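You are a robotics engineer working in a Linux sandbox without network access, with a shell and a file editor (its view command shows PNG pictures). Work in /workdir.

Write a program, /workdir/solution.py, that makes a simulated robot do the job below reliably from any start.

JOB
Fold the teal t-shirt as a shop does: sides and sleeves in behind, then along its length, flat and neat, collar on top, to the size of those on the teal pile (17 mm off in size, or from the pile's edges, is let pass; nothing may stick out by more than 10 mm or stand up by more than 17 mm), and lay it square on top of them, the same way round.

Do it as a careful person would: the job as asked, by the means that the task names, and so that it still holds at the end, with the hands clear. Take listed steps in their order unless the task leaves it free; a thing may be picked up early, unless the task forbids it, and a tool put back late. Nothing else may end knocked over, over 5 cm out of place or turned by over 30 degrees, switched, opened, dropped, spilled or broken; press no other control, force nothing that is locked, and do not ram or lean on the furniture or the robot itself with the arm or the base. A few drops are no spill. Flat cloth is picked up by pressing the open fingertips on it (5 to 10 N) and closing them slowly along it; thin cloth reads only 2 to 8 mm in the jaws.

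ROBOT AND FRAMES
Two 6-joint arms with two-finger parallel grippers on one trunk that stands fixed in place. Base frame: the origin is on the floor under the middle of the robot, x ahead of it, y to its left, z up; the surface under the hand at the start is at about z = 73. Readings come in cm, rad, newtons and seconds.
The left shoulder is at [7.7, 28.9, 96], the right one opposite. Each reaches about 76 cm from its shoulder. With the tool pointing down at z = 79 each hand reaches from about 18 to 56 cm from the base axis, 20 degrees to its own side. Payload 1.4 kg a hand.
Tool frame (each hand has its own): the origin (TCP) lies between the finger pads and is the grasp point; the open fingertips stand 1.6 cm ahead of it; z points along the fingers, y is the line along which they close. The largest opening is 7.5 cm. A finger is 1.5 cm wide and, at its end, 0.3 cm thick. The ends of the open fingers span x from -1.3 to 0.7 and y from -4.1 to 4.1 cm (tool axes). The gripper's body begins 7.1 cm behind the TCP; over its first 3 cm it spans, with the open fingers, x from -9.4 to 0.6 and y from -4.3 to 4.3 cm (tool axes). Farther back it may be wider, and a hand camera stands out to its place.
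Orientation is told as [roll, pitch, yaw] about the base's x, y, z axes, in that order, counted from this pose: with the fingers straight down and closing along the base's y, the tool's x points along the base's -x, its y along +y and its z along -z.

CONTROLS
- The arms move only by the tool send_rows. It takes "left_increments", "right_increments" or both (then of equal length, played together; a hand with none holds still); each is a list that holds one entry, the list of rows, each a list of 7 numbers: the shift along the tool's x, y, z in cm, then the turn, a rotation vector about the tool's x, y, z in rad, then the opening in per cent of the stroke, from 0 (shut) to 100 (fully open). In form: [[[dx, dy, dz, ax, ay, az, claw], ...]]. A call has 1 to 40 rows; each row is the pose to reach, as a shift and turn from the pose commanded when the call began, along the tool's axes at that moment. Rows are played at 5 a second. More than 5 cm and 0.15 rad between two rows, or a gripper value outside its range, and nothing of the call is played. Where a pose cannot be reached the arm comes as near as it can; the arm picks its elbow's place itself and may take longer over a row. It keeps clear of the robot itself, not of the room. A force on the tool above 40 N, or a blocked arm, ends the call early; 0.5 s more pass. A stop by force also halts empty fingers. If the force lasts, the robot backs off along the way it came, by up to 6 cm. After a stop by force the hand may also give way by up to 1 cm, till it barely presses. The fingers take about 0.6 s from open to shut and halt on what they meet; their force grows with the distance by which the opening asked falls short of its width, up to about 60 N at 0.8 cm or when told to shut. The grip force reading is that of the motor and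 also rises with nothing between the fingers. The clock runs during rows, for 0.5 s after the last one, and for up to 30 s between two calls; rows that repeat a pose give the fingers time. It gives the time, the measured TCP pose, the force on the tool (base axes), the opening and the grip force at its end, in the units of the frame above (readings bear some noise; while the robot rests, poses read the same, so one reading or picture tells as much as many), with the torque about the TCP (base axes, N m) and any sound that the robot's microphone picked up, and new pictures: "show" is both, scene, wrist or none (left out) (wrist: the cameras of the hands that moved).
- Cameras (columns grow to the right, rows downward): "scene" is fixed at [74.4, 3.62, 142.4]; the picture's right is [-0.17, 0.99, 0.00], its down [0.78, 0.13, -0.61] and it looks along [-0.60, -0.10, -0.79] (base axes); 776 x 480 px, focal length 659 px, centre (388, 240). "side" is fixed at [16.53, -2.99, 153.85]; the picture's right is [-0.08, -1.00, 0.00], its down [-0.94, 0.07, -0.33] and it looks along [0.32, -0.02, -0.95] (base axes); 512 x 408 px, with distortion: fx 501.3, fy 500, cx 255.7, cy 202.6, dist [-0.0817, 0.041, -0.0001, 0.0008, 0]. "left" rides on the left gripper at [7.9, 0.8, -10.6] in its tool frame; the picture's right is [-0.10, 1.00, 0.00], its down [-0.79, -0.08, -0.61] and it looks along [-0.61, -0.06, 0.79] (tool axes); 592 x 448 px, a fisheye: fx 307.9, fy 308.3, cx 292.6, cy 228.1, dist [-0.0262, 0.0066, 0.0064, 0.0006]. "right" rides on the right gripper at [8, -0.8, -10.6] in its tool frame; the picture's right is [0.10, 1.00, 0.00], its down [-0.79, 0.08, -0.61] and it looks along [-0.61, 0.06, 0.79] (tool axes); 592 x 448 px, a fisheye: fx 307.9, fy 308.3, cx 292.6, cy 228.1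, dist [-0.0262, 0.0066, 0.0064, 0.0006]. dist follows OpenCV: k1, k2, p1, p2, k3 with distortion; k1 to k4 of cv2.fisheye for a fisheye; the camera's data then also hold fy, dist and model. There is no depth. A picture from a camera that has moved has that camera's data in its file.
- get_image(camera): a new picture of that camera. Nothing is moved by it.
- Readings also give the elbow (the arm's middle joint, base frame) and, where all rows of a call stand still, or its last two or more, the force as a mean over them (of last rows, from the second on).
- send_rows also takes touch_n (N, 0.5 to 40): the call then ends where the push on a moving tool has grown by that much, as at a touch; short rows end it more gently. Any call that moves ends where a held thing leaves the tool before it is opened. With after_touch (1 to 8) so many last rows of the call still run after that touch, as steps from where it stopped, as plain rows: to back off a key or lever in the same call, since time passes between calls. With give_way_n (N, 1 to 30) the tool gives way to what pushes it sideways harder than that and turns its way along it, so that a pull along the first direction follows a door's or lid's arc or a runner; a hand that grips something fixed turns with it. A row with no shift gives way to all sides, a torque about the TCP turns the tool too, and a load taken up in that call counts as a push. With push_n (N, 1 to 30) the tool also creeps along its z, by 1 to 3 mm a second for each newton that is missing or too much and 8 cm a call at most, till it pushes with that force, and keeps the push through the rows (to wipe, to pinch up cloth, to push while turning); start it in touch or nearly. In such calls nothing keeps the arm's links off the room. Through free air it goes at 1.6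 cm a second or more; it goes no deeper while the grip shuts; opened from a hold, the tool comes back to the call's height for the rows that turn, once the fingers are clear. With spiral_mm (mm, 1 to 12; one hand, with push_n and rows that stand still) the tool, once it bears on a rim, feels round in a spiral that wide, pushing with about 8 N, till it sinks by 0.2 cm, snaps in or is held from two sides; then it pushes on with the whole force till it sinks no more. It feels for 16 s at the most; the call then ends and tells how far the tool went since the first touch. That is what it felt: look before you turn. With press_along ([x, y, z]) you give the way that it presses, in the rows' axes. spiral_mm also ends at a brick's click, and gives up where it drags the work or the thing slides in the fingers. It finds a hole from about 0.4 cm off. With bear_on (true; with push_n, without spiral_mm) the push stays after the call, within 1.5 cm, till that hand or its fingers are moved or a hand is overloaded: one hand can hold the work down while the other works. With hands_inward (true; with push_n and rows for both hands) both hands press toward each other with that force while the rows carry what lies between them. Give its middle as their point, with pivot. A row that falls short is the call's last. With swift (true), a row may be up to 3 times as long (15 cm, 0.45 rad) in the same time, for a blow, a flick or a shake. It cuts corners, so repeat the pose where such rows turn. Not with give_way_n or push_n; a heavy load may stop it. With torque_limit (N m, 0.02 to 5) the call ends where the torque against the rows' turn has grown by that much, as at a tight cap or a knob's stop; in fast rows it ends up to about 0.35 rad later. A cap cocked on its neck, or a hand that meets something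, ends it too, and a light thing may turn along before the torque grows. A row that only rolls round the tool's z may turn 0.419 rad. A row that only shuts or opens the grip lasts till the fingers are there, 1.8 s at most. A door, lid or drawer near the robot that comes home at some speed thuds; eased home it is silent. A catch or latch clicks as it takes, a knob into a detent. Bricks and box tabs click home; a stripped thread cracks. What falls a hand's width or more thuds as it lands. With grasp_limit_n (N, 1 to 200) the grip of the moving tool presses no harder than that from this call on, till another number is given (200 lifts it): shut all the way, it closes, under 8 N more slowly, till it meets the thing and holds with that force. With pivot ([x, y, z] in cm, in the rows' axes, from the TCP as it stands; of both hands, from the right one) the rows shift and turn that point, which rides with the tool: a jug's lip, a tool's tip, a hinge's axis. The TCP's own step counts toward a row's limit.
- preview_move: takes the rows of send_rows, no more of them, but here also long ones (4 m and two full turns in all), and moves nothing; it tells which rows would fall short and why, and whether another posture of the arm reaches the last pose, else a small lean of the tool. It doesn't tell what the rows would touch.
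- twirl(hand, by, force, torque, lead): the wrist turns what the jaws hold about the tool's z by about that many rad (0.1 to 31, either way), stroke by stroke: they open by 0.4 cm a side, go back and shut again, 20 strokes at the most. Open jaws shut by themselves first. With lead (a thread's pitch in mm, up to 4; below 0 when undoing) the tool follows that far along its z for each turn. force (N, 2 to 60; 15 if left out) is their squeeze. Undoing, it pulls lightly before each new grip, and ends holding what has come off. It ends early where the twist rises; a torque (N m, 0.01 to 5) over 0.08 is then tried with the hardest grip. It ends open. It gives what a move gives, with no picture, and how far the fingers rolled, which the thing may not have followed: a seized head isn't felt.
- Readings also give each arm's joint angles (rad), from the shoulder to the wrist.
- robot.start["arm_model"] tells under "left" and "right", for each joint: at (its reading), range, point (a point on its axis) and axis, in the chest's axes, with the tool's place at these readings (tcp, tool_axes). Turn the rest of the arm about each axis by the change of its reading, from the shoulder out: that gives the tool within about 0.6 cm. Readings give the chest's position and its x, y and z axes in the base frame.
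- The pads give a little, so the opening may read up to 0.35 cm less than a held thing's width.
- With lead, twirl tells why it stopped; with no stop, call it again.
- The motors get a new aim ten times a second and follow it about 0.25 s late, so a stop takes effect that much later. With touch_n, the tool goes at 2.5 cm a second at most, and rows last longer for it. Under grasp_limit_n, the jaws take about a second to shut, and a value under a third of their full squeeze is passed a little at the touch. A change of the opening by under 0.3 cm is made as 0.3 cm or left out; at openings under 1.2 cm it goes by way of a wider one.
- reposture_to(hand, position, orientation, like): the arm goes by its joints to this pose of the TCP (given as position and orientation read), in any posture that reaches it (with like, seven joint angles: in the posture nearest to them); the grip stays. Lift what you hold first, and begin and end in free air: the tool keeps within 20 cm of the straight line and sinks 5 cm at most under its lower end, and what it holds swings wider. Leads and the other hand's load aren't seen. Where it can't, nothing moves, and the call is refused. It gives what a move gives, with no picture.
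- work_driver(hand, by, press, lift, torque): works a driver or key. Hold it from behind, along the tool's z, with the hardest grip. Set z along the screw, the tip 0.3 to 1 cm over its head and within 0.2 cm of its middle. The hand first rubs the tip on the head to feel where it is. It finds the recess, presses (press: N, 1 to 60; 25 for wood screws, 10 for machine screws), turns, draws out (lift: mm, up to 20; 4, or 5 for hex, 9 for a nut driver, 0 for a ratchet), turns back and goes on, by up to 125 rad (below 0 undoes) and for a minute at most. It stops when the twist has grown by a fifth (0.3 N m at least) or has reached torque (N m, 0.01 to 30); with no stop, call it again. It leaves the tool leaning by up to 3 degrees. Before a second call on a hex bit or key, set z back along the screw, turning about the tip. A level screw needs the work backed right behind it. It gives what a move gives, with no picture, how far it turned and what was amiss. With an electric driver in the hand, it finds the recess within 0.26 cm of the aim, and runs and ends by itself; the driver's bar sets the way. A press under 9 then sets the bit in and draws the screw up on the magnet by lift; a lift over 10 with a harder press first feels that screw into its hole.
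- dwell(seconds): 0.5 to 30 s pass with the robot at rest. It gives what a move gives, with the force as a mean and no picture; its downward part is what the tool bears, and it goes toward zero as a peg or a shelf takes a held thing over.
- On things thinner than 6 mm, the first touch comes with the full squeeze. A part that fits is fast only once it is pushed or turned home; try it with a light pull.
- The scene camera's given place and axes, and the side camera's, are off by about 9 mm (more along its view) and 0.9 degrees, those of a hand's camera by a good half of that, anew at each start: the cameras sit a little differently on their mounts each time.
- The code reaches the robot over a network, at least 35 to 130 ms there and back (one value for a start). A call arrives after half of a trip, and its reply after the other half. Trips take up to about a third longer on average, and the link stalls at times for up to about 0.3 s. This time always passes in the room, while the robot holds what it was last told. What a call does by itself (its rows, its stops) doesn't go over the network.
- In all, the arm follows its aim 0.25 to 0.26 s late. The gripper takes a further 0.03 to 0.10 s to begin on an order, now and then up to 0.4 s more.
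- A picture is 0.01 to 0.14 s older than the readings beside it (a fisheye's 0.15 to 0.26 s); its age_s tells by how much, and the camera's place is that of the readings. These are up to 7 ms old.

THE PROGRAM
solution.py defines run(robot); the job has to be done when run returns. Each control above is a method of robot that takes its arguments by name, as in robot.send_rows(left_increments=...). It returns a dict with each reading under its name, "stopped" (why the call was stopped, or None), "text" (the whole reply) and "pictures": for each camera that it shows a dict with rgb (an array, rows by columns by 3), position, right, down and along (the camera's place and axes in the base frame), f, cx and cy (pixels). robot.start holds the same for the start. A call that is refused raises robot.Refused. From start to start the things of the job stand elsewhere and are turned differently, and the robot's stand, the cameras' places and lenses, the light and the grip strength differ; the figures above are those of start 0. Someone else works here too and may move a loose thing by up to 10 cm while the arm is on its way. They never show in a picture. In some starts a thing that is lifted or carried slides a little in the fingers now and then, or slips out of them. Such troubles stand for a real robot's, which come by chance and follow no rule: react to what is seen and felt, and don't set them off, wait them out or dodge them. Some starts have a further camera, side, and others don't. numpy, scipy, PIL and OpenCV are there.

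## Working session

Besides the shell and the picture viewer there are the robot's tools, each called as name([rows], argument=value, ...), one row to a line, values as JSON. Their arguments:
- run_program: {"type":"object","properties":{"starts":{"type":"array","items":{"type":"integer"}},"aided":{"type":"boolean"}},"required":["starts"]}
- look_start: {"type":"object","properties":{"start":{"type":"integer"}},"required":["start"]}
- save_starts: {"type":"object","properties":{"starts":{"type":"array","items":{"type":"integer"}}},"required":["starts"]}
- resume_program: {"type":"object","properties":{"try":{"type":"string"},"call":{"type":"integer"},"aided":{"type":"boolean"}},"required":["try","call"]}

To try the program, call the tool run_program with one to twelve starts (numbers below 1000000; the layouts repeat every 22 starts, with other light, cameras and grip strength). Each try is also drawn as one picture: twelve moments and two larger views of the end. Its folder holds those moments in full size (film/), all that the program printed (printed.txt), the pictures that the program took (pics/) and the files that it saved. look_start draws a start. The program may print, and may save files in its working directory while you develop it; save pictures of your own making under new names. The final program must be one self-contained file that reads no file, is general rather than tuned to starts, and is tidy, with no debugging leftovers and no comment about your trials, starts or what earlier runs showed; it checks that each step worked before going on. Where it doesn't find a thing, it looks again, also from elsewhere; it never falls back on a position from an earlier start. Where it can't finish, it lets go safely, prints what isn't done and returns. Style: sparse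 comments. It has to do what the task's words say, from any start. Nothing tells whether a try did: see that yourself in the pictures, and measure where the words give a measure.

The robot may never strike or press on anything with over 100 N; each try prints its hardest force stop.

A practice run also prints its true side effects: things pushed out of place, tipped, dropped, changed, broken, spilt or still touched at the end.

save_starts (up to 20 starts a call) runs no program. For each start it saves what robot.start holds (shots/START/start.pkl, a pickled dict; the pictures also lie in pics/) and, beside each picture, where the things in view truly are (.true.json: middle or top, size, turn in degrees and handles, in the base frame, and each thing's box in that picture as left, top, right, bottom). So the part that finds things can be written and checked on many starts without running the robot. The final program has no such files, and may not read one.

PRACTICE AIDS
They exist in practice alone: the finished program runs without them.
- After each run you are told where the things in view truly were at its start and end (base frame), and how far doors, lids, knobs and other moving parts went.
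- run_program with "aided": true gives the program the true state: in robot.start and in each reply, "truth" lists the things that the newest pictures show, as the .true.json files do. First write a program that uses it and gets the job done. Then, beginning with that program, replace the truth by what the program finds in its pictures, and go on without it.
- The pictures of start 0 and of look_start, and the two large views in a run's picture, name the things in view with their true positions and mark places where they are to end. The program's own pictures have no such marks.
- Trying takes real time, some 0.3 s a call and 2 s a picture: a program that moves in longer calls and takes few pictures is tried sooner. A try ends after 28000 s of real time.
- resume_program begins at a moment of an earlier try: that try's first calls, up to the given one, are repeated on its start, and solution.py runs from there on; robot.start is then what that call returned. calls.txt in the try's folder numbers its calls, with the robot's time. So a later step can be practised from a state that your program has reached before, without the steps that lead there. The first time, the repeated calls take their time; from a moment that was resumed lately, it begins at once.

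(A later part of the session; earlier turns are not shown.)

```bash
cd /workdir && ls && cat mk.sh && cat src/a_head.py && diff dev/c_job_050.py src/c_job.py
```

```text
dev
log.txt
mk.sh
pics
runs
shots
solution.py
src
start0
tools_sheet.py
#!/bin/bash
cd /workdir/src; cat a_head.py b_vision.py c_job.py dbg.py "$@" > ../solution.py
"""Fold the teal t-shirt as a shop does and lay it on the teal pile. Lengths in cm, forces in N."""
import re
from collections import namedtuple
from contextlib import suppress

import cv2
import numpy as np
from scipy.interpolate import PchipInterpolator
from scipy.ndimage import binary_dilation, map_coordinates
from scipy.optimize import least_squares, nnls

rad = np.radians
HANDS = ('left', 'right')
SIGN = {'left': 1, 'right': -1}
OTHER = {'left': 'right', 'right': 'left'}
UP = np.array([0., 0., 1.])
TABLE = 73.0

DOWN = np.diag([-1., 1., -1.])
TIP = np.array([0.35, 0., 1.6])
CAMERA_END = np.array([8.9, 0., -13.8])
STAND_CORNER, STAND_MARGIN = np.array([16.2, 45., 85.9]), 2.5
STROKE = 7.5
HELD = 0.12
JOINTS = [0, 1, 3, 4, 5, 6]
FRICTION = rad([0.4, 1.5, 1.0, 1.15, 0.6, 0.9])
SAG = rad([0., -0.25, 0., 0., 0., 0.])
STIFFNESS = np.array([8000., 8000., 8000., 1000., 1000., 1000.])

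# The shirt's own axes: u from the middle of the hem to the collar, v to the left.
NECK, MIDDLE, GYRATION = 43.4, 21.5, 15.5
HALF_WIDTH, HALF_LENGTH, PILE_HEIGHT = 9.45, 11.45, 4.2
CREASE, CENTRE, PACKET_HEIGHT, PACKET_GYRATION = 22.1, 33.55, 3., 8.
# Half outlines; each corner is u, v, how far each of these may be off, and the radius of the edge.
COLLAR = [(43.65, 6.9, .2, .2, .25), (45., 5.3, .2, .2, .25), (43.75, 2.8, .2, .2, .25), (NECK, 0., .2, .2, .25)]
OPEN = [(0., 0., .25, .1, .25), (0., 8.3, .25, .1, .25), (0., 16.65, .25, .5, .25), (8.8, 16.65, .1, .4, .25),
        (17.6, 16.65, .1, .3, .25), (26.4, 16.62, .2, .2, .25), (24.55, 20.3, .4, .4, .25),
        (34.15, 26.1, .4, .4, .25), (37.6, 20.3, .3, .2, .25), (40., 15.9, .2, .2, .25),
        (41.1, 13.4, .2, .2, .25)] + COLLAR
TUCKED = [(0., 0., .4, .1, .3), (0., HALF_WIDTH, .7, 1., .7), (10.5, HALF_WIDTH, .1, 1., .9),
          (21., HALF_WIDTH, .1, 1., .9), (32., HALF_WIDTH, .1, 1., .9), (42.5, HALF_WIDTH, .6, 1., .6)] + COLLAR
DOUBLED = [(CREASE, 0., 1.5, .1, 1.8), (CREASE, HALF_WIDTH, 1.5, 1., 1.5), (32., HALF_WIDTH, .1, 1., 1.3),
           (42.5, HALF_WIDTH, .6, 1., 1.2)] + COLLAR
STAGES = {'flat': (OPEN, OPEN), 'half': (TUCKED, OPEN), 'strip': (TUCKED, TUCKED), 'packet': (DOUBLED, DOUBLED)}
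NEAR_END = [1, 0, -1]
# The print on a folded shirt, from the middle of that shirt.
DOTS = np.array([(u, v) for u in (-0.9, -4.3, -7.8) for v in (5.3, 1.85, -1.6, -5.15)])
DOT_DEPTHS = np.tile([0.35, 0.8, 0.85, 0.55], 3)
DOT_RADIUS = 1.4


class Setback(Exception):
    """A step did not work; the hands have to come clear and look again."""


class Impasse(Exception):
    """The job cannot be finished."""


def mat(v):
    return cv2.Rodrigues(np.asarray(v, float))[0]


def vec(R):
    return cv2.Rodrigues(np.ascontiguousarray(R))[0].ravel()


def unit(v):
    return np.asarray(v, float) / np.linalg.norm(v)


def level(v):
    return unit(np.asarray(v) * [1, 1, 0])


def blend(A, B, k):
    return A @ mat(vec(A.T @ B) * np.clip(k, 0, 1))


def tool(yaw=0., lean=(0., 0.)):
    """Fingers down, turned by yaw, with the wrist tipped toward the level vector lean (rad)."""
    return mat([-lean[1], lean[0], 0]) @ mat(yaw * UP) @ DOWN


def clearance(R, gap):
    """How far the lowest corner of the fingertips lies under the point between them."""
    return -min((R @ [x, y, 0])[2] for x in (-0.5, 1.0) for y in (-gap / 2 - 0.1, gap / 2 + 0.1))


def curve(way, count):
    """Even steps along a smooth curve; the first two columns of way measure its length."""
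    way = np.array(way, float)
    s = np.r_[0, np.cumsum(np.linalg.norm(np.diff(way[:, :2], axis=0), axis=1))]
    return PchipInterpolator(s, way)(np.linspace(0, s[-1], count + 1)[1:])


def pulls(spots, ways, gyration):
    """How sliding cloth shifts and turns (times its gyration) when spots off its middle are pulled in these ways."""
    return np.array([[np.cos(a), np.sin(a), (u * np.sin(a) - v * np.cos(a)) / gyration]
                     for u, v in spots for a in rad(ways)]).T


class Frame:
    """Level axes u and v; calling it gives a point in the base frame."""

    def __init__(self, origin, yaw):
        self.o, self.yaw = np.array(origin, float), yaw
        self.u = np.array([np.cos(yaw), np.sin(yaw), 0.])
        self.v = np.cross(UP, self.u)

    def __call__(self, u, v, z=0.):
        return self.o + np.multiply.outer(u, self.u) + np.multiply.outer(v, self.v) + np.multiply.outer(z, UP)

    def local(self, points):
        return (points - self.o) @ np.c_[self.u, self.v]

    def at(self, u, v, z=0., turn=0.):
        return Frame(self(u, v, z), self.yaw + turn)

    def tool(self, ahead=0., left=0., turn=0.):
        return tool(self.yaw + rad(turn), rad(ahead) * self.u + rad(left) * self.v)

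    def rolled(self, ahead, left):
        return mat(-rad(left) * self.u) @ self.tool(ahead)

    def slid(self, twist):
        yaw = self.yaw + twist[2] / GYRATION
        middle = self(MIDDLE, 0) + mat((self.yaw + yaw) / 2 * UP) @ [twist[0], twist[1], 0]
        return Frame(Frame(middle, yaw)(-MIDDLE, 0), yaw)

    def twist_to(self, other):
        shift = (other(MIDDLE, 0) - self(MIDDLE, 0)) @ mat((self.yaw + other.yaw) / 2 * UP)
        return np.r_[shift[:2], GYRATION * (other.yaw - self.yaw)]


Step = namedtuple('Step', 'tip R gap push', defaults=(None, None, None, 0.))


class Arm:
    """An arm's kinematics and camera, with what is known of the errors of its readings."""

    def __init__(self, hand, start):
        model, chest = start['arm_model'][hand], np.array(start['chest position'])
        self.at = np.array(model['at'])[JOINTS]
        self.low, self.high = np.array(model['range'])[JOINTS].T
        self.points = np.array(model['point'])[JOINTS] + chest
        self.axes = np.array([unit(a) for a in np.array(model['axis'])[JOINTS]])
        self.R0 = mat(vec(np.array(model['tool_axes']).T @ DOWN)) @ DOWN
        self.tip0 = np.array(model['tcp']) + chest + self.R0 @ TIP
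        self.q, self.aim, self.gap = self.at.copy(), self.at.copy(), start[hand + '_width']
        self.shift, self.twist = np.zeros(3), np.zeros(6)
        self.lag, self.load = np.zeros(6), np.zeros(6)
        self.goal = Step(*self.pose(), self.gap)
        picture = start['pictures'][hand]
        self.lens = self.R0.T @ (picture['position'] - self.tip0)
        self.lens_axes = self.R0.T @ np.c_[picture['right'], picture['down'], picture['along']]
        self.align_camera(picture)

    def chain(self, q):
        R, t, points, axes = np.eye(3), np.zeros(3), [], []
        for point, axis, angle in zip(self.points, self.axes, q - self.at):
            points.append(R @ point + t)
            axes.append(R @ axis)
            turn = mat(axis * angle)
            t, R = t + R @ (point - turn @ point), R @ turn
        return R @ self.tip0 + t, R @ self.R0, np.array(points), np.array(axes)

    def pose(self):
        return self.chain(self.q)[0] + self.shift, self.chain(self.q + self.twist)[1]

    def solve(self, tip, R, q):
        """The joint angles nearest to a pose, and what is left of the error."""
        low, high = self.low + 0.04, self.high - 0.04
        low[2] = 0.4
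        for _ in range(60):
            now, _, points, axes = self.chain(q)
            J = np.vstack([np.cross(axes, now - points).T, 3 * axes.T])
            error = np.r_[tip - now - self.shift, 3 * vec(R @ self.chain(q + self.twist)[1].T)]
            step = J.T @ np.linalg.solve(J @ J.T + 0.3 * np.eye(6), error)
            stuck = ((q <= low) & (step < 0)) | ((q >= high) & (step > 0))
            if stuck.any():
                J = J * ~stuck
                step = J.T @ np.linalg.solve(J @ J.T + 0.3 * np.eye(6), error)
            if np.abs(step).max() < 1e-4:
                break
            q = np.clip(q + step * min(1, 0.3 / np.abs(step).max()), low, high)
        return q, np.linalg.norm(error)

    def joints(self, step, q):
        """The joint angles for a step, moved ahead as far as the camera needs to clear the robot's stand."""
        q = self.solve(step.tip, step.R, q)[0]
        tip, R = self.chain(q)[:2]
        x, y, z = np.abs(tip + R @ CAMERA_END) - STAND_CORNER
        ahead = np.sqrt(STAND_MARGIN ** 2 - max(z, 0) ** 2) - x if y < 0 and z < STAND_MARGIN else 0
        return self.solve(step.tip + [ahead, 0, 0], step.R, q)[0] if ahead > 0 else q

    def outward(self, tip):
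        return level(tip - self.points[0])

    def reaches(self, tip, R, spare):
        return self.solve(tip + spare * self.outward(tip), R, self.at)[1] < 0.01

    def least(self, tip, posture, least=0, most=45, spare=1.5):
        """The first angle from least to most for whose posture the arm reaches tip."""
        return next((t for t in range(least, most, 3) if self.reaches(tip, posture(t), spare)), most)

    def leaning(self, tip, posture, *limits, **spare):
        return posture(self.least(tip, posture, *limits, **spare))

    def align_camera(self, picture):
        """Correct the camera's place on the hand by where it sees the open fingertips."""
        tips = np.array([[0.35, y, 0] for y in (-self.gap / 2 - 0.17, self.gap / 2 + 0.17)])

        def expected(d):
            return pixels(picture, (tips - self.lens - d[:3]) @ mat(d[3:]) @ self.lens_axes)

        seen = [fingertip(picture['rgb'], near, side) for near, side in zip(expected(np.zeros(6)), (1, -1))]
        if all(s is not None for s in seen):
            d = least_squares(lambda d: np.r_[(expected(d) - seen).ravel() / 0.7, d[:3] / 0.3, d[3:] / 0.005],
                              np.zeros(6)).x
            self.lens, self.lens_axes = self.lens + d[:3], mat(d[3:]) @ self.lens_axes

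    def adopt(self, view):
        """Take over the hand's pose as a fit has found it; the height stays as the joints read it."""
        tip = self.chain(view.q)[0]
        ray = view.R @ view.lens
        k = (tip[2] - view.tip[2]) * ray[2] / (ray[2] ** 2 + 25)
        twist = np.zeros(6)
        for _ in range(4):
            _, R, _, axes = self.chain(view.q + twist)
            twist[3:] += np.linalg.solve(axes[3:].T, vec(view.R @ R.T))
        self.errors = (view.tip + k * ray - tip) * [1, 1, 0], twist, view.lens * (1 - k)

    @property
    def errors(self):
        return self.shift, self.twist, self.lens

    @errors.setter
    def errors(self, errors):
        self.shift, self.twist, self.lens = errors
        self.goal = Step(*self.pose(), self.goal.gap)

    def line(self, way, stride=3., turn=0.11):
        """Even steps from the present goal through the steps of way, whose empty fields stay as they are."""
        last, path = self.goal, []
        for step in way:
            step = Step(*(old if new is None else new for old, new in zip(last, step)))
            move, spin = step.tip - last.tip, vec(last.R.T @ step.R)
            count = int(max(1, np.ceil(max(np.linalg.norm(move) / stride, np.linalg.norm(spin) / turn,
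                                           abs(step.gap - last.gap) / 1.875, (step.push - last.push) / 1.8))))
            path += [Step(last.tip + k * move, last.R @ mat(k * spin), last.gap + k * (step.gap - last.gap),
                          last.push + k * (step.push - last.push)) for k in np.arange(1, count + 1) / count]
            last = step
        return path

    def rows(self, path):
        """Rows for send_rows that lead the soft joints by their friction, their sag and the push asked for."""
        tip0, R0 = self.chain(self.aim)[:2]
        if self.goal.push > 0:
            q = self.joints(self.goal, self.q)
        else:
            q = self.q
            self.lag = np.clip(self.aim - q - SAG - self.load, -1.3 * FRICTION, 1.3 * FRICTION)
        rows = []
        for step in path:
            before, q = q, self.joints(step, q)
            way = np.sign(q - before)
            lag = way * np.maximum(FRICTION, self.lag * way)
            self.lag = self.lag + (lag - self.lag) * (1 - np.exp(-np.abs(q - before) / rad(0.25)))
            tip, _, points, axes = self.chain(q)
            self.load = -step.push * np.cross(axes, tip - points)[:, 2] / STIFFNESS
            self.aim = np.clip(q + SAG + self.lag + self.load, self.low + 0.01, self.high - 0.01)
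            tip, R = self.chain(self.aim)[:2]
            opening = np.clip(100 * step.gap / STROKE, 0, 100)
            rows.append(np.r_[R0.T @ (tip - R @ TIP - tip0 + R0 @ TIP), vec(R0.T @ R), opening])
        self.goal = path[-1]
        return np.array(rows)

    def back(self, distance):
        return Step(self.goal.tip - distance * self.goal.R[:, 2])

    def halt(self):
        self.aim, self.load = self.q.copy(), np.zeros(6)
        self.goal = Step(*self.pose(), self.goal.gap)

    def settle(self):
        """In free air, tell from the joints where their aim lies."""
        self.aim = self.q + SAG + self.lag


def is_swift(rows):
    rows = np.vstack([np.zeros(7), rows])
    return any(np.linalg.norm(b[:3] - a[:3]) > 4.95 or np.linalg.norm(vec(mat(a[3:6]).T @ mat(b[3:6]))) > 0.148
               for a, b in zip(rows, rows[1:]))


class Hands:
    def __init__(self, robot):
        self.robot = robot
        self.arms = {h: Arm(h, robot.start) for h in HANDS}

    def __getitem__(self, hand):
        return self.arms[hand]

    def send(self, paths, options):
        rows = {h: self[h].rows(path) for h, path in paths.items()}
        if any(is_swift(r) for r in rows.values()):
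            options = dict(options, swift=True)
        try:
            reply = self.robot.send_rows(**{h + '_increments': [r.tolist()] for h, r in rows.items()}, **options)
        except self.robot.Refused as refusal:
            reply = {**self.robot.dwell(seconds=0.5), 'stopped': str(refusal)}
        for h, arm in self.arms.items():
            arm.q, arm.gap = np.array(reply[h + '_joint angles'])[JOINTS], reply[h + '_width']
        return reply

    def play(self, paths, look=False, holding=(), burst=20, **options):
        """Play the hands' paths together, burst rows a call at most; with look, return their views at the end."""
        count = max(map(len, paths.values()))
        paths = {h: path + path[-1:] * (count - len(path)) for h, path in paths.items()}
        done, burst = 0, int(np.ceil(count / np.ceil(count / burst)))
        while done < count:
            if look and count - done <= burst:
                options['show'] = 'wrist'
            reply = self.send({h: path[done:done + burst] for h, path in paths.items()}, options)
            stop = reply['stopped'] or ('out of reach' in reply['text'] and 'a pose was out of reach')
            if stop:
                for h in paths:
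                    self[h].halt()
                if 'left the tool' not in stop:
                    raise Setback(stop)
            if any(self[h].gap < HELD for h in holding):
                raise Setback('the cloth is not in the fingers')
            row = re.search(r'row (\d+)', stop) if stop else None
            done += burst if not stop else max(1, int(row.group(1)) - 1) if row else 1
        if look:
            return [View(reply['pictures'][h], self[h]) for h in paths]

    def go(self, ways, stride=3., turn=0.11, rest=0, **options):
        paths = {h: self[h].line(way, stride, turn) for h, way in ways.items()}
        return self.play({h: path + path[-1:] * rest for h, path in paths.items()}, **options)


8c8
< TOW_LEAD, CROSS_LEAD = np.array([(0.15, 0.55), (-1.65, 0.5)])
---
> TOW_LEAD, CROSS_LEAD = np.array([(0.1, 0.45), (-1.65, 0.4)])
370,371c370,371
<                            (8.5, -10, 7, -39, 18), (7, v - 6.5, 9.5, -39, 18), (1.5, v - 1.4, 8.3, -24, 18),
<                            (u + 3.6, v - 0.3, 4, -10, 6), (u, v, 1.7, 0, 0)])
---
>                            (8.5, -10, 7, -39, 18), (7, v - 6.5, 9.5, -40, 18), (1.5, v - 1.4, 8.3, -25.5, 18),
>                            (u + 3.6, v - 0.3, 4, -11, 6), (u, v, 1.7, 0, 0)])
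```

```bash
cd /workdir && cat dev/c_job_050.py | sed -n 1,330p
```

```text
WORK = Frame((27.4, 0, TABLE), 0.)
NEAREST, SHOULDER_REACH = 28.6, 61.
SLEEVE_WIDTH, HEM_WIDTH = 8.9, 8.55
DETOUR = np.array([(41., -10., TABLE), (50., -3., TABLE)])
LOOKOUTS = ((35, 22, 26), (40, 16, 24), (31, 29, 27))
OVERVIEW = (-6, 0, 20)
GRIP, SLACK, BITE, SKEW = 8, 0.7, 4., 1.2
TOW_LEAD, CROSS_LEAD = np.array([(0.15, 0.55), (-1.65, 0.5)])
TOLERANCE = 1.7


def home(hand, lookout=LOOKOUTS[0]):
    return np.multiply(lookout, [1, SIGN[hand], 1]) + TABLE * UP


class Job:
    def __init__(self, robot):
        self.hands = Hands(robot)
        self.pile = self.home_errors = self.overview_errors = self.pile_errors = self.lengths = None
        self.views = []
        self.drags = self.tugs = 0
        self.towed = False

    def go_home(self, lookout=LOOKOUTS[0]):
        ways = {}
        for h in HANDS:
            arm = self.hands[h]
            if self.home_errors:
                arm.errors = self.home_errors[h]
            tip = arm.goal.tip
            ways[h] = [Step(tip + 4 * UP - 3 * arm.outward(tip))] * int(tip[2] < TABLE + 15)
            ways[h].append(Step(home(h, lookout), tool(0, (-rad(4), 0)), 0.))
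        return self.hands.go(ways, 4.5, 0.14, rest=2, look=True, grasp_limit_n=200)

    def find_pile(self):
        arm = self.hands['left']
        for x, y in ((30, 42), (40, 32), (30, 54), (44, 52), (26, 32)):
            tip = np.array([x, y, TABLE + 26])
            R = arm.leaning(tip, lambda t: tool(0, -rad(t) * arm.outward(tip)), 3)
            view, = self.hands.go({'left': [Step(tip, R, 0.)]}, 4.5, rest=2, look=True)
            frame = find_print(view, Frame((45, 45, TABLE + PILE_HEIGHT), 0.), 40, 60)
            if frame:
                Print(frame).fit([view], (8, 4, 2))
                self.pile = frame
                return
        raise Impasse('the teal pile was not found')

    def find_shirt(self, stages=STAGES):
        """The shirt as both hands see it from home; the first fit also finds the errors of their readings."""
        first = self.home_errors is None
        for lookout in LOOKOUTS:
            self.views = self.go_home(lookout)
            shirt = find_shirt(self.views, self.pile, ['flat'] if first else stages)
            if shirt:
                shirt.fit(self.views, (40, 30, 15, 8, 4, 3), (0.4, 3.) if first else (0.2, 0.7))
                if misfit(shirt, self.views, self.pile) < 40:
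                    break
        else:
            raise Setback('it does not lie flat and neat' if shirt else 'it was not found')
        if first:
            for view in self.views:
                view.arm.adopt(view)
                view.moved = np.zeros(6)
            self.home_errors = {h: self.hands[h].errors for h in HANDS}
        return shirt

    def aim(self, shirt, views, reaches, doubt):
        """Refine the outline and the hands' poses by close views."""
        shirt.fit(self.views + views, reaches, doubt)
        if min(view.agreement for view in views) < 0.4:
            raise Setback('it is not where it was seen')
        for view in views:
            view.arm.adopt(view)

    def drag(self, shirt):
        """Pull the flat shirt toward the work place by whichever edge leads."""
        S = shirt.frame
        low = {v: max(5, (28.2 - S(0, v)[0]) / S.u[0]) for v in (-13.5, 13.5)}
        edges = {'collar': (0, (35, 17), (35, -17), (5, 5)), 'hem': (180, (3, 12), (3, -12), (10, 10)),
                 'right': (-90, (low[-13.5], -13.5), (30, -19), (35, 12)),
                 'left': (90, (30, 19), (low[13.5], 13.5), (12, 35))}
        moves = {name: pulls(np.subtract(spots, (MIDDLE, 0)), (way - 40, way + 40), GYRATION)
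                 for name, (way, *spots, _) in edges.items()}
        plans = []
        for names in [(n,) for n in edges] + [(a, b) for a in ('collar', 'hem', 'right') for b in ('right', 'left')
                                              if a != b]:
            A = np.hstack([moves[n] for n in names])
            x, left_over = nnls(np.vstack([A, np.full(A.shape[1], 0.06)]), np.r_[S.twist_to(WORK), 0])
            twist = A[:, :4] @ x[:4]
            if np.linalg.norm(twist) > 0.5:
                plans.append((left_over + 0.7 * len(names), names[0], twist))
        _, name, twist = min(plans, key=lambda plan: plan[0])
        twist = twist + SLACK * unit(twist)
        T, spots, rolls = S.slid(twist), dict(zip(HANDS, edges[name][1:3])), dict(zip(HANDS, edges[name][3]))
        count = int(max(np.linalg.norm(S(*spot) - T(*spot)) for spot in spots.values()) / 1.3) + 2
        above, slide = {}, {}
        for h, spot in spots.items():
            arm = self.hands[h]
            R0, R1 = (arm.leaning(p, lambda t: tool(0, [0, SIGN[h] * rad(rolls[h]), 0] - rad(t) * arm.outward(p)))
                      for p in (S(*spot), T(*spot)))
            z = clearance(R0, 0.6) + 0.2
            above[h] = [Step(np.array([32, SIGN[h] * 12, TABLE + 12]), R0, 0.6)] * (rolls[h] > 30)
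            above[h] += [Step(S(*spot, 7), R0, 0.6), Step(S(*spot, z + 1.8))]
            slide[h] = [Step(S(*spot, z + dz), R0, 0.6) for dz in (1.2, 0.6, 0)]
            taut = 0.3 * unit(T(*spot) - T(*spots[OTHER[h]]))
            for k in np.arange(count + 1) / count:
                R = blend(R0, R1, k)
                slide[h].append(Step(S.slid(k * twist)(*spot, clearance(R, 0.6) + 0.2) + k * taut, R, 0.6, 3))
        self.hands.go(above, 4)
        self.hands.play(slide)

    def pinch(self, spots, gap, push, depth=0., spare=0.):
        """Press the open fingertips on the cloth, close them along it and lift a little.

        spots gives for each hand the middle of the jaws, the direction into the cloth and the hand's posture.
        The outer finger begins farther out by spare. Returns how much higher than expected each hand met the cloth.
        """
        def at(h, opening, inward, z=0.):
            middle, into, R = spots[h]
            return middle + (inward * gap - max(0, opening - gap)) / 2 * into + (clearance(R, opening) + depth + z) * UP

        wide = gap + spare
        self.hands.go({h: [Step(at(h, wide, 0, 1.2), spots[h][2], wide), Step(at(h, wide, 0)), Step(push=push)]
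                       for h in spots}, 0.6, grasp_limit_n=GRIP)
        higher = {h: max(0., self.hands[h].pose()[0][2] - self.hands[h].goal.tip[2]) for h in spots}
        self.hands.play({h: [Step(at(h, opening, 0, higher[h] / 2), spots[h][2], opening, push)
                             for opening in np.linspace(wide, 0, 10)[1:]] for h in spots}, burst=3, grasp_limit_n=GRIP)
        self.hands.go({h: [Step(at(h, 0, 0.6, 0.6 + higher[h])), Step(at(h, 0, 1, 1.2 + higher[h]))]
                       for h in spots}, 1.5, holding=spots)
        return higher

    def fold_side(self, shirt, own):
        """One hand takes the cuff, the other the corner of the hem, and both lay the side over the back."""
        other, g, gap = OTHER[own], SIGN[own], 4.5
        nominal = {own: np.array([32.3, g * 24.7]), other: np.array([3., g * 16.65])}

        def jaws(h):
            return shirt.frame(*nominal[h] + shirt.near(*nominal[h]) + [0, g * (0.7 - gap / 2)])

        S = shirt.frame
        R = {own: self.hands[own].leaning(jaws(own), lambda t: S.tool(-t, g), 18),
             other: self.hands[other].leaning(jaws(other), lambda t: S.tool(0, g, -8 * g) @ mat([0, -rad(t), 0]),
                                              0, 15, 1)}
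        views = self.hands.go({own: [Step(jaws(own) + 6 * UP, R[own], STROKE), Step(jaws(own) + 2.7 * UP)],
                               other: [Step(S(5, -g * 6, 14), S.tool(0, -g * 20), STROKE),
                                       Step(jaws(other) - 3 * g * S.v + 5 * UP, S.tool(0, -g * 15)),
                                       Step(jaws(other) + 2.7 * UP, R[other])]}, 4, rest=2, look=True)
        self.aim(shirt, views, (50, 30, 15, 8, 4, 3), (0.6, 1.5))
        S = shirt.frame
        higher = self.pinch({h: (jaws(h), -g * S.v, R[h]) for h in HANDS}, gap, 7, spare=0.4)
        paths = {}
        for h, (u, v) in nominal.items():
            width = SLEEVE_WIDTH if h == own else HEM_WIDTH
            if shirt.stage == 'half':
                width += np.clip(0.8 * (width - shirt.edge(u + 4, 1)), -0.5, 1. if h == own else 0.3)
            begin = g * S.local(self.hands[h].goal.tip)[1]
            end = 2 * width - (g * v + 0.7 - gap) + (2.1 if h == own else 1.3)
            radius = (begin - end) / 2
            if h == own:
                R1 = self.hands[h].leaning(S(u, g * end, 2), lambda t: S.tool(
                    -min(t, 36), g * max(0, t - 36) + g * min(t, 36) * 0.3, -g * 12), 0, 66, 2.5)
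                height, land, turned = 0.55 * radius, 1.8 if shirt.stage == 'flat' else 2.3, 2.6
            else:
                R1, height, land, turned = S.tool(0, -g * 45), 2.5, 1.8, 1.3
            paths[h] = [Step(S(u, g * (end + radius * (1 + np.cos(a))),
                               higher[h] + 1.3 + (land - 1.3) * a / np.pi + height * np.sin(a)),
                             blend(R[h], R1, a / turned), 0.) for a in np.pi * np.arange(1, 17) / 16]
        try:
            self.hands.play(paths, holding=HANDS)
        except Setback:
            lost = min(range(16), key=lambda i: np.linalg.norm(paths[own][i].tip - self.hands[own].goal.tip))
            self.hands.play({h: path[lost::-1] for h, path in paths.items()})
            raise
        # The opened fingers stroke the pinched edges over, so that they unroll.
        cuff, hem = paths[own][-1].tip - 2.5 * g * S.v, paths[other][-1].tip - 3.8 * g * S.v - higher[other] / 2 * UP
        strokes = {own: (cuff + 0.8 * UP, cuff - 0.5 * g * S.v - 2 * S.u + 3 * UP),
                   other: (hem - 0.1 * UP, hem - 0.5 * g * S.v + 3 * UP)}
        self.hands.go({h: [Step(gap=1.6), Step(), *map(Step, tips)] for h, tips in strokes.items()}, 1.5)

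    def slide(self, A, B, via=(), turn=0., push=5, depth=0.6):
        """The left hand presses its open fingers on the cloth at the frame A and takes it to B.

        Cloth that slides turns without wrinkling, so the turn is spread over the way.
        """
        arm, gap = self.hands['left'], 7.4
        way = [A.o, *via, B.o]
        way[-1] = B.o + SLACK * unit(B.o - way[-2])
        length = np.linalg.norm(np.diff(way, axis=0), axis=1).sum()
        points = [A.o, *curve(way, int(length / 1.3) + 2)]
        frames = [Frame(point, A.yaw + min(1, k) * (B.yaw - A.yaw) + rad(turn))
                  for point, k in zip(points, np.linspace(0, 1.15, len(points)))]

        def posture(F, lean):
            return F.tool(-lean * F.u @ arm.outward(F.o))

        needed = {i: arm.least(frames[i].o, lambda t: posture(frames[i], t), 0, 36, 2)
                  for i in range(len(frames) - 1, -1, -3)}
        postures = [posture(F, max(lean - 1.5 * abs(i - j) for j, lean in needed.items()))
                    for i, F in enumerate(frames)]
        path = [Step(F(0, 0, depth + clearance(R, gap)), R, gap, push) for F, R in zip(frames, postures)]
        tip, R = path[0][:2]
        self.hands.go({'left': [Step(tip + 10 * UP, R, gap), Step(tip + 4 * UP)],
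                       'right': [Step(np.array([30, -36, TABLE + 22]))]}, 4)
        self.hands.play({'left': arm.line([Step(tip), path[0]], 0.8) + path[1:] + path[-1:]})
        self.hands.go({'left': [arm.back(7)]}, 2)

    def draw_near(self, shirt):
        """Pull the strip toward the robot till its shoulders are in easy reach."""
        S = shirt.axis(0, 42)
        way = S(42.5, 0)[0] - SHOULDER_REACH
        A = S.at(NEAREST + way - S.o[0], 0)
        aside = np.clip(S(42.5, 0)[1] - A.o[1], -way / 2, way / 2)
        self.slide(A, Frame(A.o + [-way, aside, 0], A.yaw - aside / 30), push=4, depth=0.3)

    def fold_length(self, shirt):
        """Lift the shoulders, draw the strip away from the robot and lay the collar down beyond the hem."""
        gap, first, last, lean, top = 4.6, 47, 128, 36, 16.5
        S = shirt.axis(0, 42)

        def across(h, turn):
            return np.sin(rad(turn)) * S.u + SIGN[h] * np.cos(rad(turn)) * S.v

        def posture(h, turn, lean, tilt, back=0.):
            tipped = mat(-rad(back) * S.v) @ mat(rad(tilt) * np.cross(UP, across(h, turn)))
            return tipped @ S.tool(0, 0, -SIGN[h] * turn) @ mat([0, -rad(lean), 0])

        def jaws(h):
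            corner = np.array([42.5, SIGN[h] * HALF_WIDTH])
            return shirt.frame(*corner + shirt.near(*corner)) - (gap / 2 - 0.8) * across(h, first)

        R = {h: posture(h, first, lean, 5) for h in HANDS}
        above = {h: jaws(h) - 2 * self.hands[h].outward(jaws(h)) + 6.5 * UP for h in HANDS}
        views = self.hands.go({h: [Step(above[h] - 4 * S.u + 4 * UP, R[h], gap), Step(above[h])] for h in HANDS},
                              4, rest=2, look=True)
        self.aim(shirt, views, (30, 15, 8, 4, 3), (0.3, 1.2))
        self.hands.go({h: [Step(jaws(h) + 3.5 * UP)] for h in HANDS})
        self.pinch({h: (jaws(h), -across(h, first), R[h]) for h in HANDS}, gap, 7, 0.2)

        S = shirt.axis(0, 42)
        grips = {h: S.local(self.hands[h].goal.tip) for h in HANDS}
        begin, uneven = (grips['left'][0] + grips['right'][0]) / 2, (grips['left'][0] - grips['right'][0]) / 2
        hem = 32.5 - S.o[0]
        end, crease, far = hem - 2, hem + 19.5, hem + 35.8

        def path(h, uneven):
            """The hand that holds more cloth keeps that much ahead along the strip, so that it hangs straight."""
            v, ahead = grips[h][1], SIGN[h] * uneven
            wide = v + 0.6 * SIGN[h]
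            keys = [(begin, 1.8, v, 0, first, lean, 5, 0), ((begin + far) / 2, 6, v, 35, first + 15, 32, 0, 24),
                    (far, 11, wide, 55, 80, 35, 0, 44), (far - 2.5, top - 1, wide, 70, 90, 32, 0, 44),
                    (crease, top, wide, 90, 90, 30, 0, 12),
                    ((crease + end) / 2 - 1, 11.7, wide, 130, (90 + last) / 2, 30, 0, 3),
                    (end, 2.4, wide, 180, last, lean, 0, 8)]
            return [Step(S(u + ahead * np.cos(rad(slope)), v, z + ahead * np.sin(rad(slope))), posture(h, *angles), 0.)
                    for u, z, v, slope, *angles in curve(keys, 28)]

        views = self.hands.play({h: path(h, uneven)[:16] + path(h, uneven)[15:16] for h in HANDS},
                                look=True, holding=HANDS)
        shirt.frame = Frame(shirt.frame.o + (hem - shirt.end(S, 0)) * S.u, shirt.frame.yaw)
        shirt.used = (shirt.mix @ shirt.nominal)[:, 0] < 15
        shirt.fit(views, (40, 25, 12, 6, 3), (0.3, 1.2))
        # The tow will draw the upper half aside on the lower one, so it is laid a little to the other side.
        off = SKEW * S.v
        if min(view.agreement for view in views) > 0.5:
            lower = shirt.axis(0, 15)
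            off += np.clip(lower(shirt.end(lower, 0), 0) - S(hem, 0), -3.5, 3.5)
        self.hands.play({h: [step._replace(tip=step.tip + min(1, i / 6) * off)
                             for i, step in enumerate(path(h, uneven - 0.2 * off @ S.v)[16:], 1)] for h in HANDS},
                        holding=HANDS)
        ends = {h: self.hands[h].goal.tip - 4 * across(h, last) for h in HANDS}
        self.hands.go({h: [Step(gap=1.8), Step(), Step(ends[h] + 0.3 * UP),
                           Step(ends[h] + SIGN[h] * S.v + 1.5 * S.u + 4 * UP)] for h in HANDS}, 1.2)

    def hover(self, P, spots):
        """What the left hand sees when it points at spots of a frame, each from its distance."""
        arm, views = self.hands['left'], []
        for u, v, distance in spots:
            for lean in range(-12, 60, 3):
                R = P.tool(-lean)
                tip = P(u, v) - distance * R[:, 2]
                if arm.reaches(tip, R, 1.5):
                    break
            views += self.hands.go({'left': [Step(tip, R, 0.)]}, 4, 0.14, rest=4, look=True, grasp_limit_n=200)
        return views

    def survey(self):
        """Measure the pile, and the left hand's errors over it."""
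        arm = self.hands['left']
        views = self.hover(self.pile, (OVERVIEW, (-5, -8, 13), (-3, 5, 5)))
        frame = find_print(views[0], self.pile, 13, 45)
        dots = frame and Print(frame).fit(views, (12, 8, 4, 2), (0.3, 2.))
        if not dots or min(view.agreement for view in views) < 0.3:
            raise Setback('the pile is not where it was')
        arm.adopt(views[0])
        self.overview_errors = arm.errors
        arm.adopt(views[-1])
        self.pile, self.pile_errors = dots.frame, arm.errors
        self.hands.go({'left': [arm.back(8)]}, 4)

    def beside(self):
        """Where the folded shirt waits for the tow: off the pile's far right corner, within reach."""
        places = [self.pile.at(u, -27.3, -PILE_HEIGHT, rad(-25)) for u in range(10, 2, -1)]
        return next((B for B in places if self.hands['left'].reaches(B.o, B.tool(-30), 2)), places[-1])

    def bring_beside(self, packet):
        """Slide the folded shirt to its place beside the pile; on the way it is turned round."""
        A, B = packet.middle(), self.beside()
        A = Frame(A.o, B.yaw + (A.yaw - B.yaw + 1.5 * np.pi) % (2 * np.pi) - 1.5 * np.pi)
        via, turn = (DETOUR, 35) if abs(A.yaw - B.yaw) > 1 else ([B(-4, -3)], 0)
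        self.slide(A.at(-1.5, 0), B.at(-1.5, 0), via, turn, 4.5)
        self.towed = False
        self.survey()

    def look_beside(self):
        """The folded shirt, if the left hand sees it clearly on the table beside the pile."""
        arm = self.hands['left']
        for _ in range(2):
            arm.errors = self.pile_errors
            views = self.hover(self.beside(), (OVERVIEW, (-7, 6, 8)))
            packet = find_shirt(views, self.pile, ['packet'])
            if packet and packet.fit(views, (30, 15, 8, 4, 3), (0.3, 1.)) and views[0].agreement > 0.5:
                arm.adopt(views[-1])
                return packet

    def scoop(self, pin, side, lean):
        """One finger pins the folded shirt at the frame pin while the other heaps its edge up from one side."""
        def step(opening, z=0.1, push=0.):
            tilt = np.arcsin(0.5 / max(opening, 2.))
            R = pin.rolled(-lean, side * np.degrees(tilt))
            return Step(pin(0, side * opening / 2 * np.cos(tilt), clearance(R, opening) + z), R, opening, push)
```

```bash
cd /workdir && cat dev/c_job_050.py | sed -n '331,$p'
```

```text
        gap = BITE + 1
        self.hands.go({'left': [step(gap, 8), step(gap, 4)]}, 4, 0.14)
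        self.hands.go({'left': [step(gap, 1.2), step(gap), step(gap, push=6)]}, 0.7, grasp_limit_n=GRIP)
        path = [step(opening, push=6) for opening in np.linspace(gap, 1.4, 9)[1:]]
        self.hands.play({'left': path + path[-1:] + [step(1., push=6)._replace(gap=0.)] * 3}, burst=6,
                        grasp_limit_n=GRIP)
        self.hands.go({'left': [step(1., 1.7)._replace(gap=0.)]}, 1., holding=['left'])

    def corner(self, packet, side):
        """Where to pin an end of the crease, at which both halves join, with the jaws along the diagonal."""
        return Frame(packet.frame(*packet.corners[side]), packet.middle().yaw + side * np.pi / 4).at(0, -side * BITE)

    def draw(self, pin, side, keys):
        """Take a corner along keys: u, v and z on the pile, and the hand's turn and roll in degrees."""
        arm, P = self.hands['left'], self.pile

        def step(u, v, z, turn, roll, lean):
            return Step(P(u, v, z), P.at(0, 0, 0, rad(side * 45 + turn)).rolled(-lean, side * roll), 0.)

        # Near the shoulder the wrist leans away from it, to make room for the camera.
        upright = int(min(-6, np.linalg.norm((P(*keys[-1][:2]) - arm.points[0])[:2]) - 30))
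        lean = max(arm.least(P(*key[:3]), lambda t: step(*key, t).R, upright, 36, 3) for key in keys)
        self.scoop(pin, side, lean)
        arm.errors, self.towed = self.pile_errors, True
        count = 4 + int(0.75 * np.linalg.norm(np.diff(keys, axis=0)[:, :2], axis=1).sum())
        self.hands.play({'left': [step(*key, lean) for key in curve(keys, count)]}, holding=['left'])
        # The jaws open away from the inner finger, which then strokes the heaped edge flat.
        tip = arm.goal.tip + 1.5 * unit(side * P.v - P.u)
        self.hands.go({'left': [Step(tip, gap=4.), Step(), Step(tip + 2.5 * side * P.v + 0.7 * UP),
                                Step(tip + 2.5 * side * P.v + 6 * UP)]}, 1.2)

    def tow(self, packet):
        """Draw the folded shirt onto the pile. It trails like a cart, so the way curves till it has swung square."""
        P, S, pin = self.pile, packet.middle(), self.corner(packet, 1)
        # A pull across the arm falls shorter than one along it.
        u, v = S.local(pin(0, 0.5)) + TOW_LEAD + CROSS_LEAD * (self.hands['left'].outward(P.o) @ P.v)
        self.lengths = packet.lengths()
        self.draw(pin, 1, [(*P.local(pin.o), 2.5 - PILE_HEIGHT, np.degrees(S.yaw - P.yaw), 14),
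                           (8.5, -10, 7, -39, 18), (7, v - 6.5, 9.5, -39, 18), (1.5, v - 1.4, 8.3, -24, 18),
                           (u + 3.6, v - 0.3, 4, -10, 6), (u, v, 1.7, 0, 0)])

    def look_on_pile(self):
        """The outline of the shirt on the pile; its print shows that it lies face up and the right way round."""
        arm = self.hands['left']
        for spot in (OVERVIEW, (-4, -4, 22)):
            arm.errors = self.overview_errors
            view, = self.views = self.hover(self.pile, [spot])
            arm.errors = self.pile_errors
            top = find_print(view, self.pile.at(0, 0, PACKET_HEIGHT), 14, 45)
            packet = top and Outline('packet', top.at(-CENTRE, 0, -PACKET_HEIGHT))
            if packet and packet.fit([view], (30, 15, 8, 4, 3), (0.01, 0.03)) and view.agreement > 0.5:
                # Behind a shirt that lies too far ahead, the edge in sight is the pile's; the crease is farther on.
                bare = self.pile.local(packet.frame(*packet.corners[NEAR_END].T))[:, 0] > -HALF_LENGTH - 1
                packet.offset[NEAR_END, 0] += bare * np.maximum(packet.lengths() - self.lengths - 0.5, 0)
                return packet
        raise Setback('its print and outline are not seen there')

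    def overhang(self, points):
        """How far points reach past the pile's edges; the farthest count most."""
        return np.linalg.norm(np.maximum(np.abs(self.pile.local(points)) - [HALF_LENGTH, HALF_WIDTH], 0).ravel(), 6)

    def tug(self, packet):
        """Pull a shirt that reaches past the pile's edges by an end of its crease, if that helps."""
        P, S, plans = self.pile, packet.middle(), []
        outline = S.local(packet.frame(*packet.corners.T)).T
        for side in (1, -1):
            twists = pulls([S.local(self.corner(packet, side).o)], side * np.arange(85, 206, 10), PACKET_GYRATION).T
            plans += [(side, S.at(k * u, k * v, 0, k * turn / PACKET_GYRATION))
                      for u, v, turn in twists for k in np.arange(0.4, 2.3, 0.1)]
        side, T = min(plans, key=lambda plan: self.overhang(plan[1](*outline)))
        if self.overhang(S(*outline)) < max(TOLERANCE - 0.3 * (not self.tugs), self.overhang(T(*outline)) + 0.25):
            return False
        pin = self.corner(packet, side)
        start, end = P.local(pin.o), P.local(T(*S.local(pin.o)))
        held, turns = P.local(pin(0, 0.5 * side)), np.degrees([S.yaw - P.yaw, T.yaw - P.yaw])
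        move = end - start + SLACK * unit(end - start)
        self.tugs += 1
        self.draw(pin, side, [(*held, 2.5, turns[0], 14), (*held + move / 2, 3, turns.mean(), 7),
                              (*held + move, 1.7, turns[1], 0)])
        return True

    def pat(self):
        """Press the crease and the sides flat."""
        arm, P, gap = self.hands['left'], self.pile, 5.5
        for u, v, turn in ((-9.3, -4.7, 0), (-9.3, 4.7, 0), (-3, 5.5, 45), (-3, -5.5, -45)):
            R = arm.leaning(P(u, v, 8), lambda t: P.tool(-t, 0, turn), -12, 36)
            tip = P(u, v, 1 + clearance(R, gap))
            self.hands.go({'left': [Step(tip + 6 * UP, R, gap)]}, 4, 0.14)
            self.hands.go({'left': [Step(tip), Step(push=2.), Step(push=2.), Step(tip + 6 * UP)]}, 1.2)

    def fold(self):
        """Take the next step of the folding; true once the folded shirt has been sent to the pile."""
        shirt = self.find_shirt()
        if shirt.stage == 'flat':
            off = shirt.frame.o - WORK.o
            if self.drags < 5 and (not -1.1 < off[0] < 2 or abs(off[1]) > 2 or abs(shirt.frame.yaw) > rad(3)):
                self.drags += 1
                self.drag(shirt)
            else:
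                self.fold_side(shirt, 'left')
        elif shirt.stage == 'half':
            self.fold_side(shirt, 'right')
        elif shirt.stage == 'strip' and shirt.frame(42.5, 0)[0] > SHOULDER_REACH + 1.8:
            self.draw_near(shirt)
        elif shirt.stage == 'strip':
            self.fold_length(shirt)
        else:
            self.find_pile()
            self.bring_beside(shirt)
            return True

    def stack(self):
        """Take the next step toward the top of the pile; true once the shirt has left the table."""
        packet = self.look_beside()
        if not packet and self.towed:
            return True
        if packet:
            A, B = packet.middle(), self.beside()
            clear = self.pile.local(packet.frame(*packet.corners.T))[:, 1].max() < -HALF_WIDTH - 2
            if clear and np.linalg.norm(A.o - B.o) < 4 and A.u @ B.u > np.cos(rad(20)):
                self.tow(packet)
                return True
        self.bring_beside(packet or self.find_shirt(['packet']))

    def square(self):
        return self.tugs > 2 or not self.tug(self.look_on_pile())

    def check(self):
        packet = self.look_on_pile()
        corners = self.pile.local(packet.frame(*packet.corners.T))
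        off = np.abs(np.r_[-corners.min(0), corners.max(0)] - [HALF_LENGTH, HALF_WIDTH] * 2).max()
        if off > TOLERANCE + 0.4:
            raise Impasse(f'the shirt lies on the pile, but an edge is {10 * off:.0f} mm off')
        around = ground((-18, 18), (-16, 16), 0., 0.3)[..., :2]
        around = around[(np.abs(around) > np.add([HALF_LENGTH, HALF_WIDTH], TOLERANCE + 0.2)).any(-1)]
        if self.views[0].on(self.views[0].teal, self.pile(*around.T, 1.5)).sum() > 3:
            raise Impasse('the shirt lies on the pile, but a part of it sticks out')
        return True

    def let_go(self):
        """Open the hands and lift them clear, one at a time, so that one that is stuck does not keep the other."""
        for h in HANDS:
            arm = self.hands[h]
            aside = np.clip(home(h) - arm.goal.tip, -2, 2) * [1, 1, 0]
            with suppress(Setback):
                self.hands.go({h: [Step(gap=2.5), Step(), Step(arm.goal.tip + aside + 6 * UP)]}, 1.5, rest=1)
                arm.settle()

    def persist(self, step, tries, task):
        """Repeat a step till it returns true; after a setback the hands let go first."""
        setbacks = []
        for _ in range(tries):
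            try:
                if step():
                    return
            except Setback as setback:
                setbacks.append(setback)
                self.let_go()
                if len(setbacks) > 3:
                    break
        raise Impasse(f'the shirt is not {task}' + (f' ({setbacks[-1]})' if setbacks else ''))

    def do(self):
        self.find_pile()
        self.persist(self.fold, 14, 'folded')
        self.persist(self.stack, 6, 'on the pile')
        self.persist(self.square, 6, 'square on the pile')
        self.pat()
        self.persist(self.check, 2, 'flat on the pile')


def run(robot):
    job = Job(robot)
    try:
        job.do()
        print('The shirt is folded and lies on the pile.')
    except Exception as trouble:
        job.let_go()
        print('Not done:', trouble if isinstance(trouble, Impasse) else f'the job broke off ({trouble})')
    try:
        job.go_home()
    except Setback as trouble:
        print('The hands are not back home:', trouble)
```

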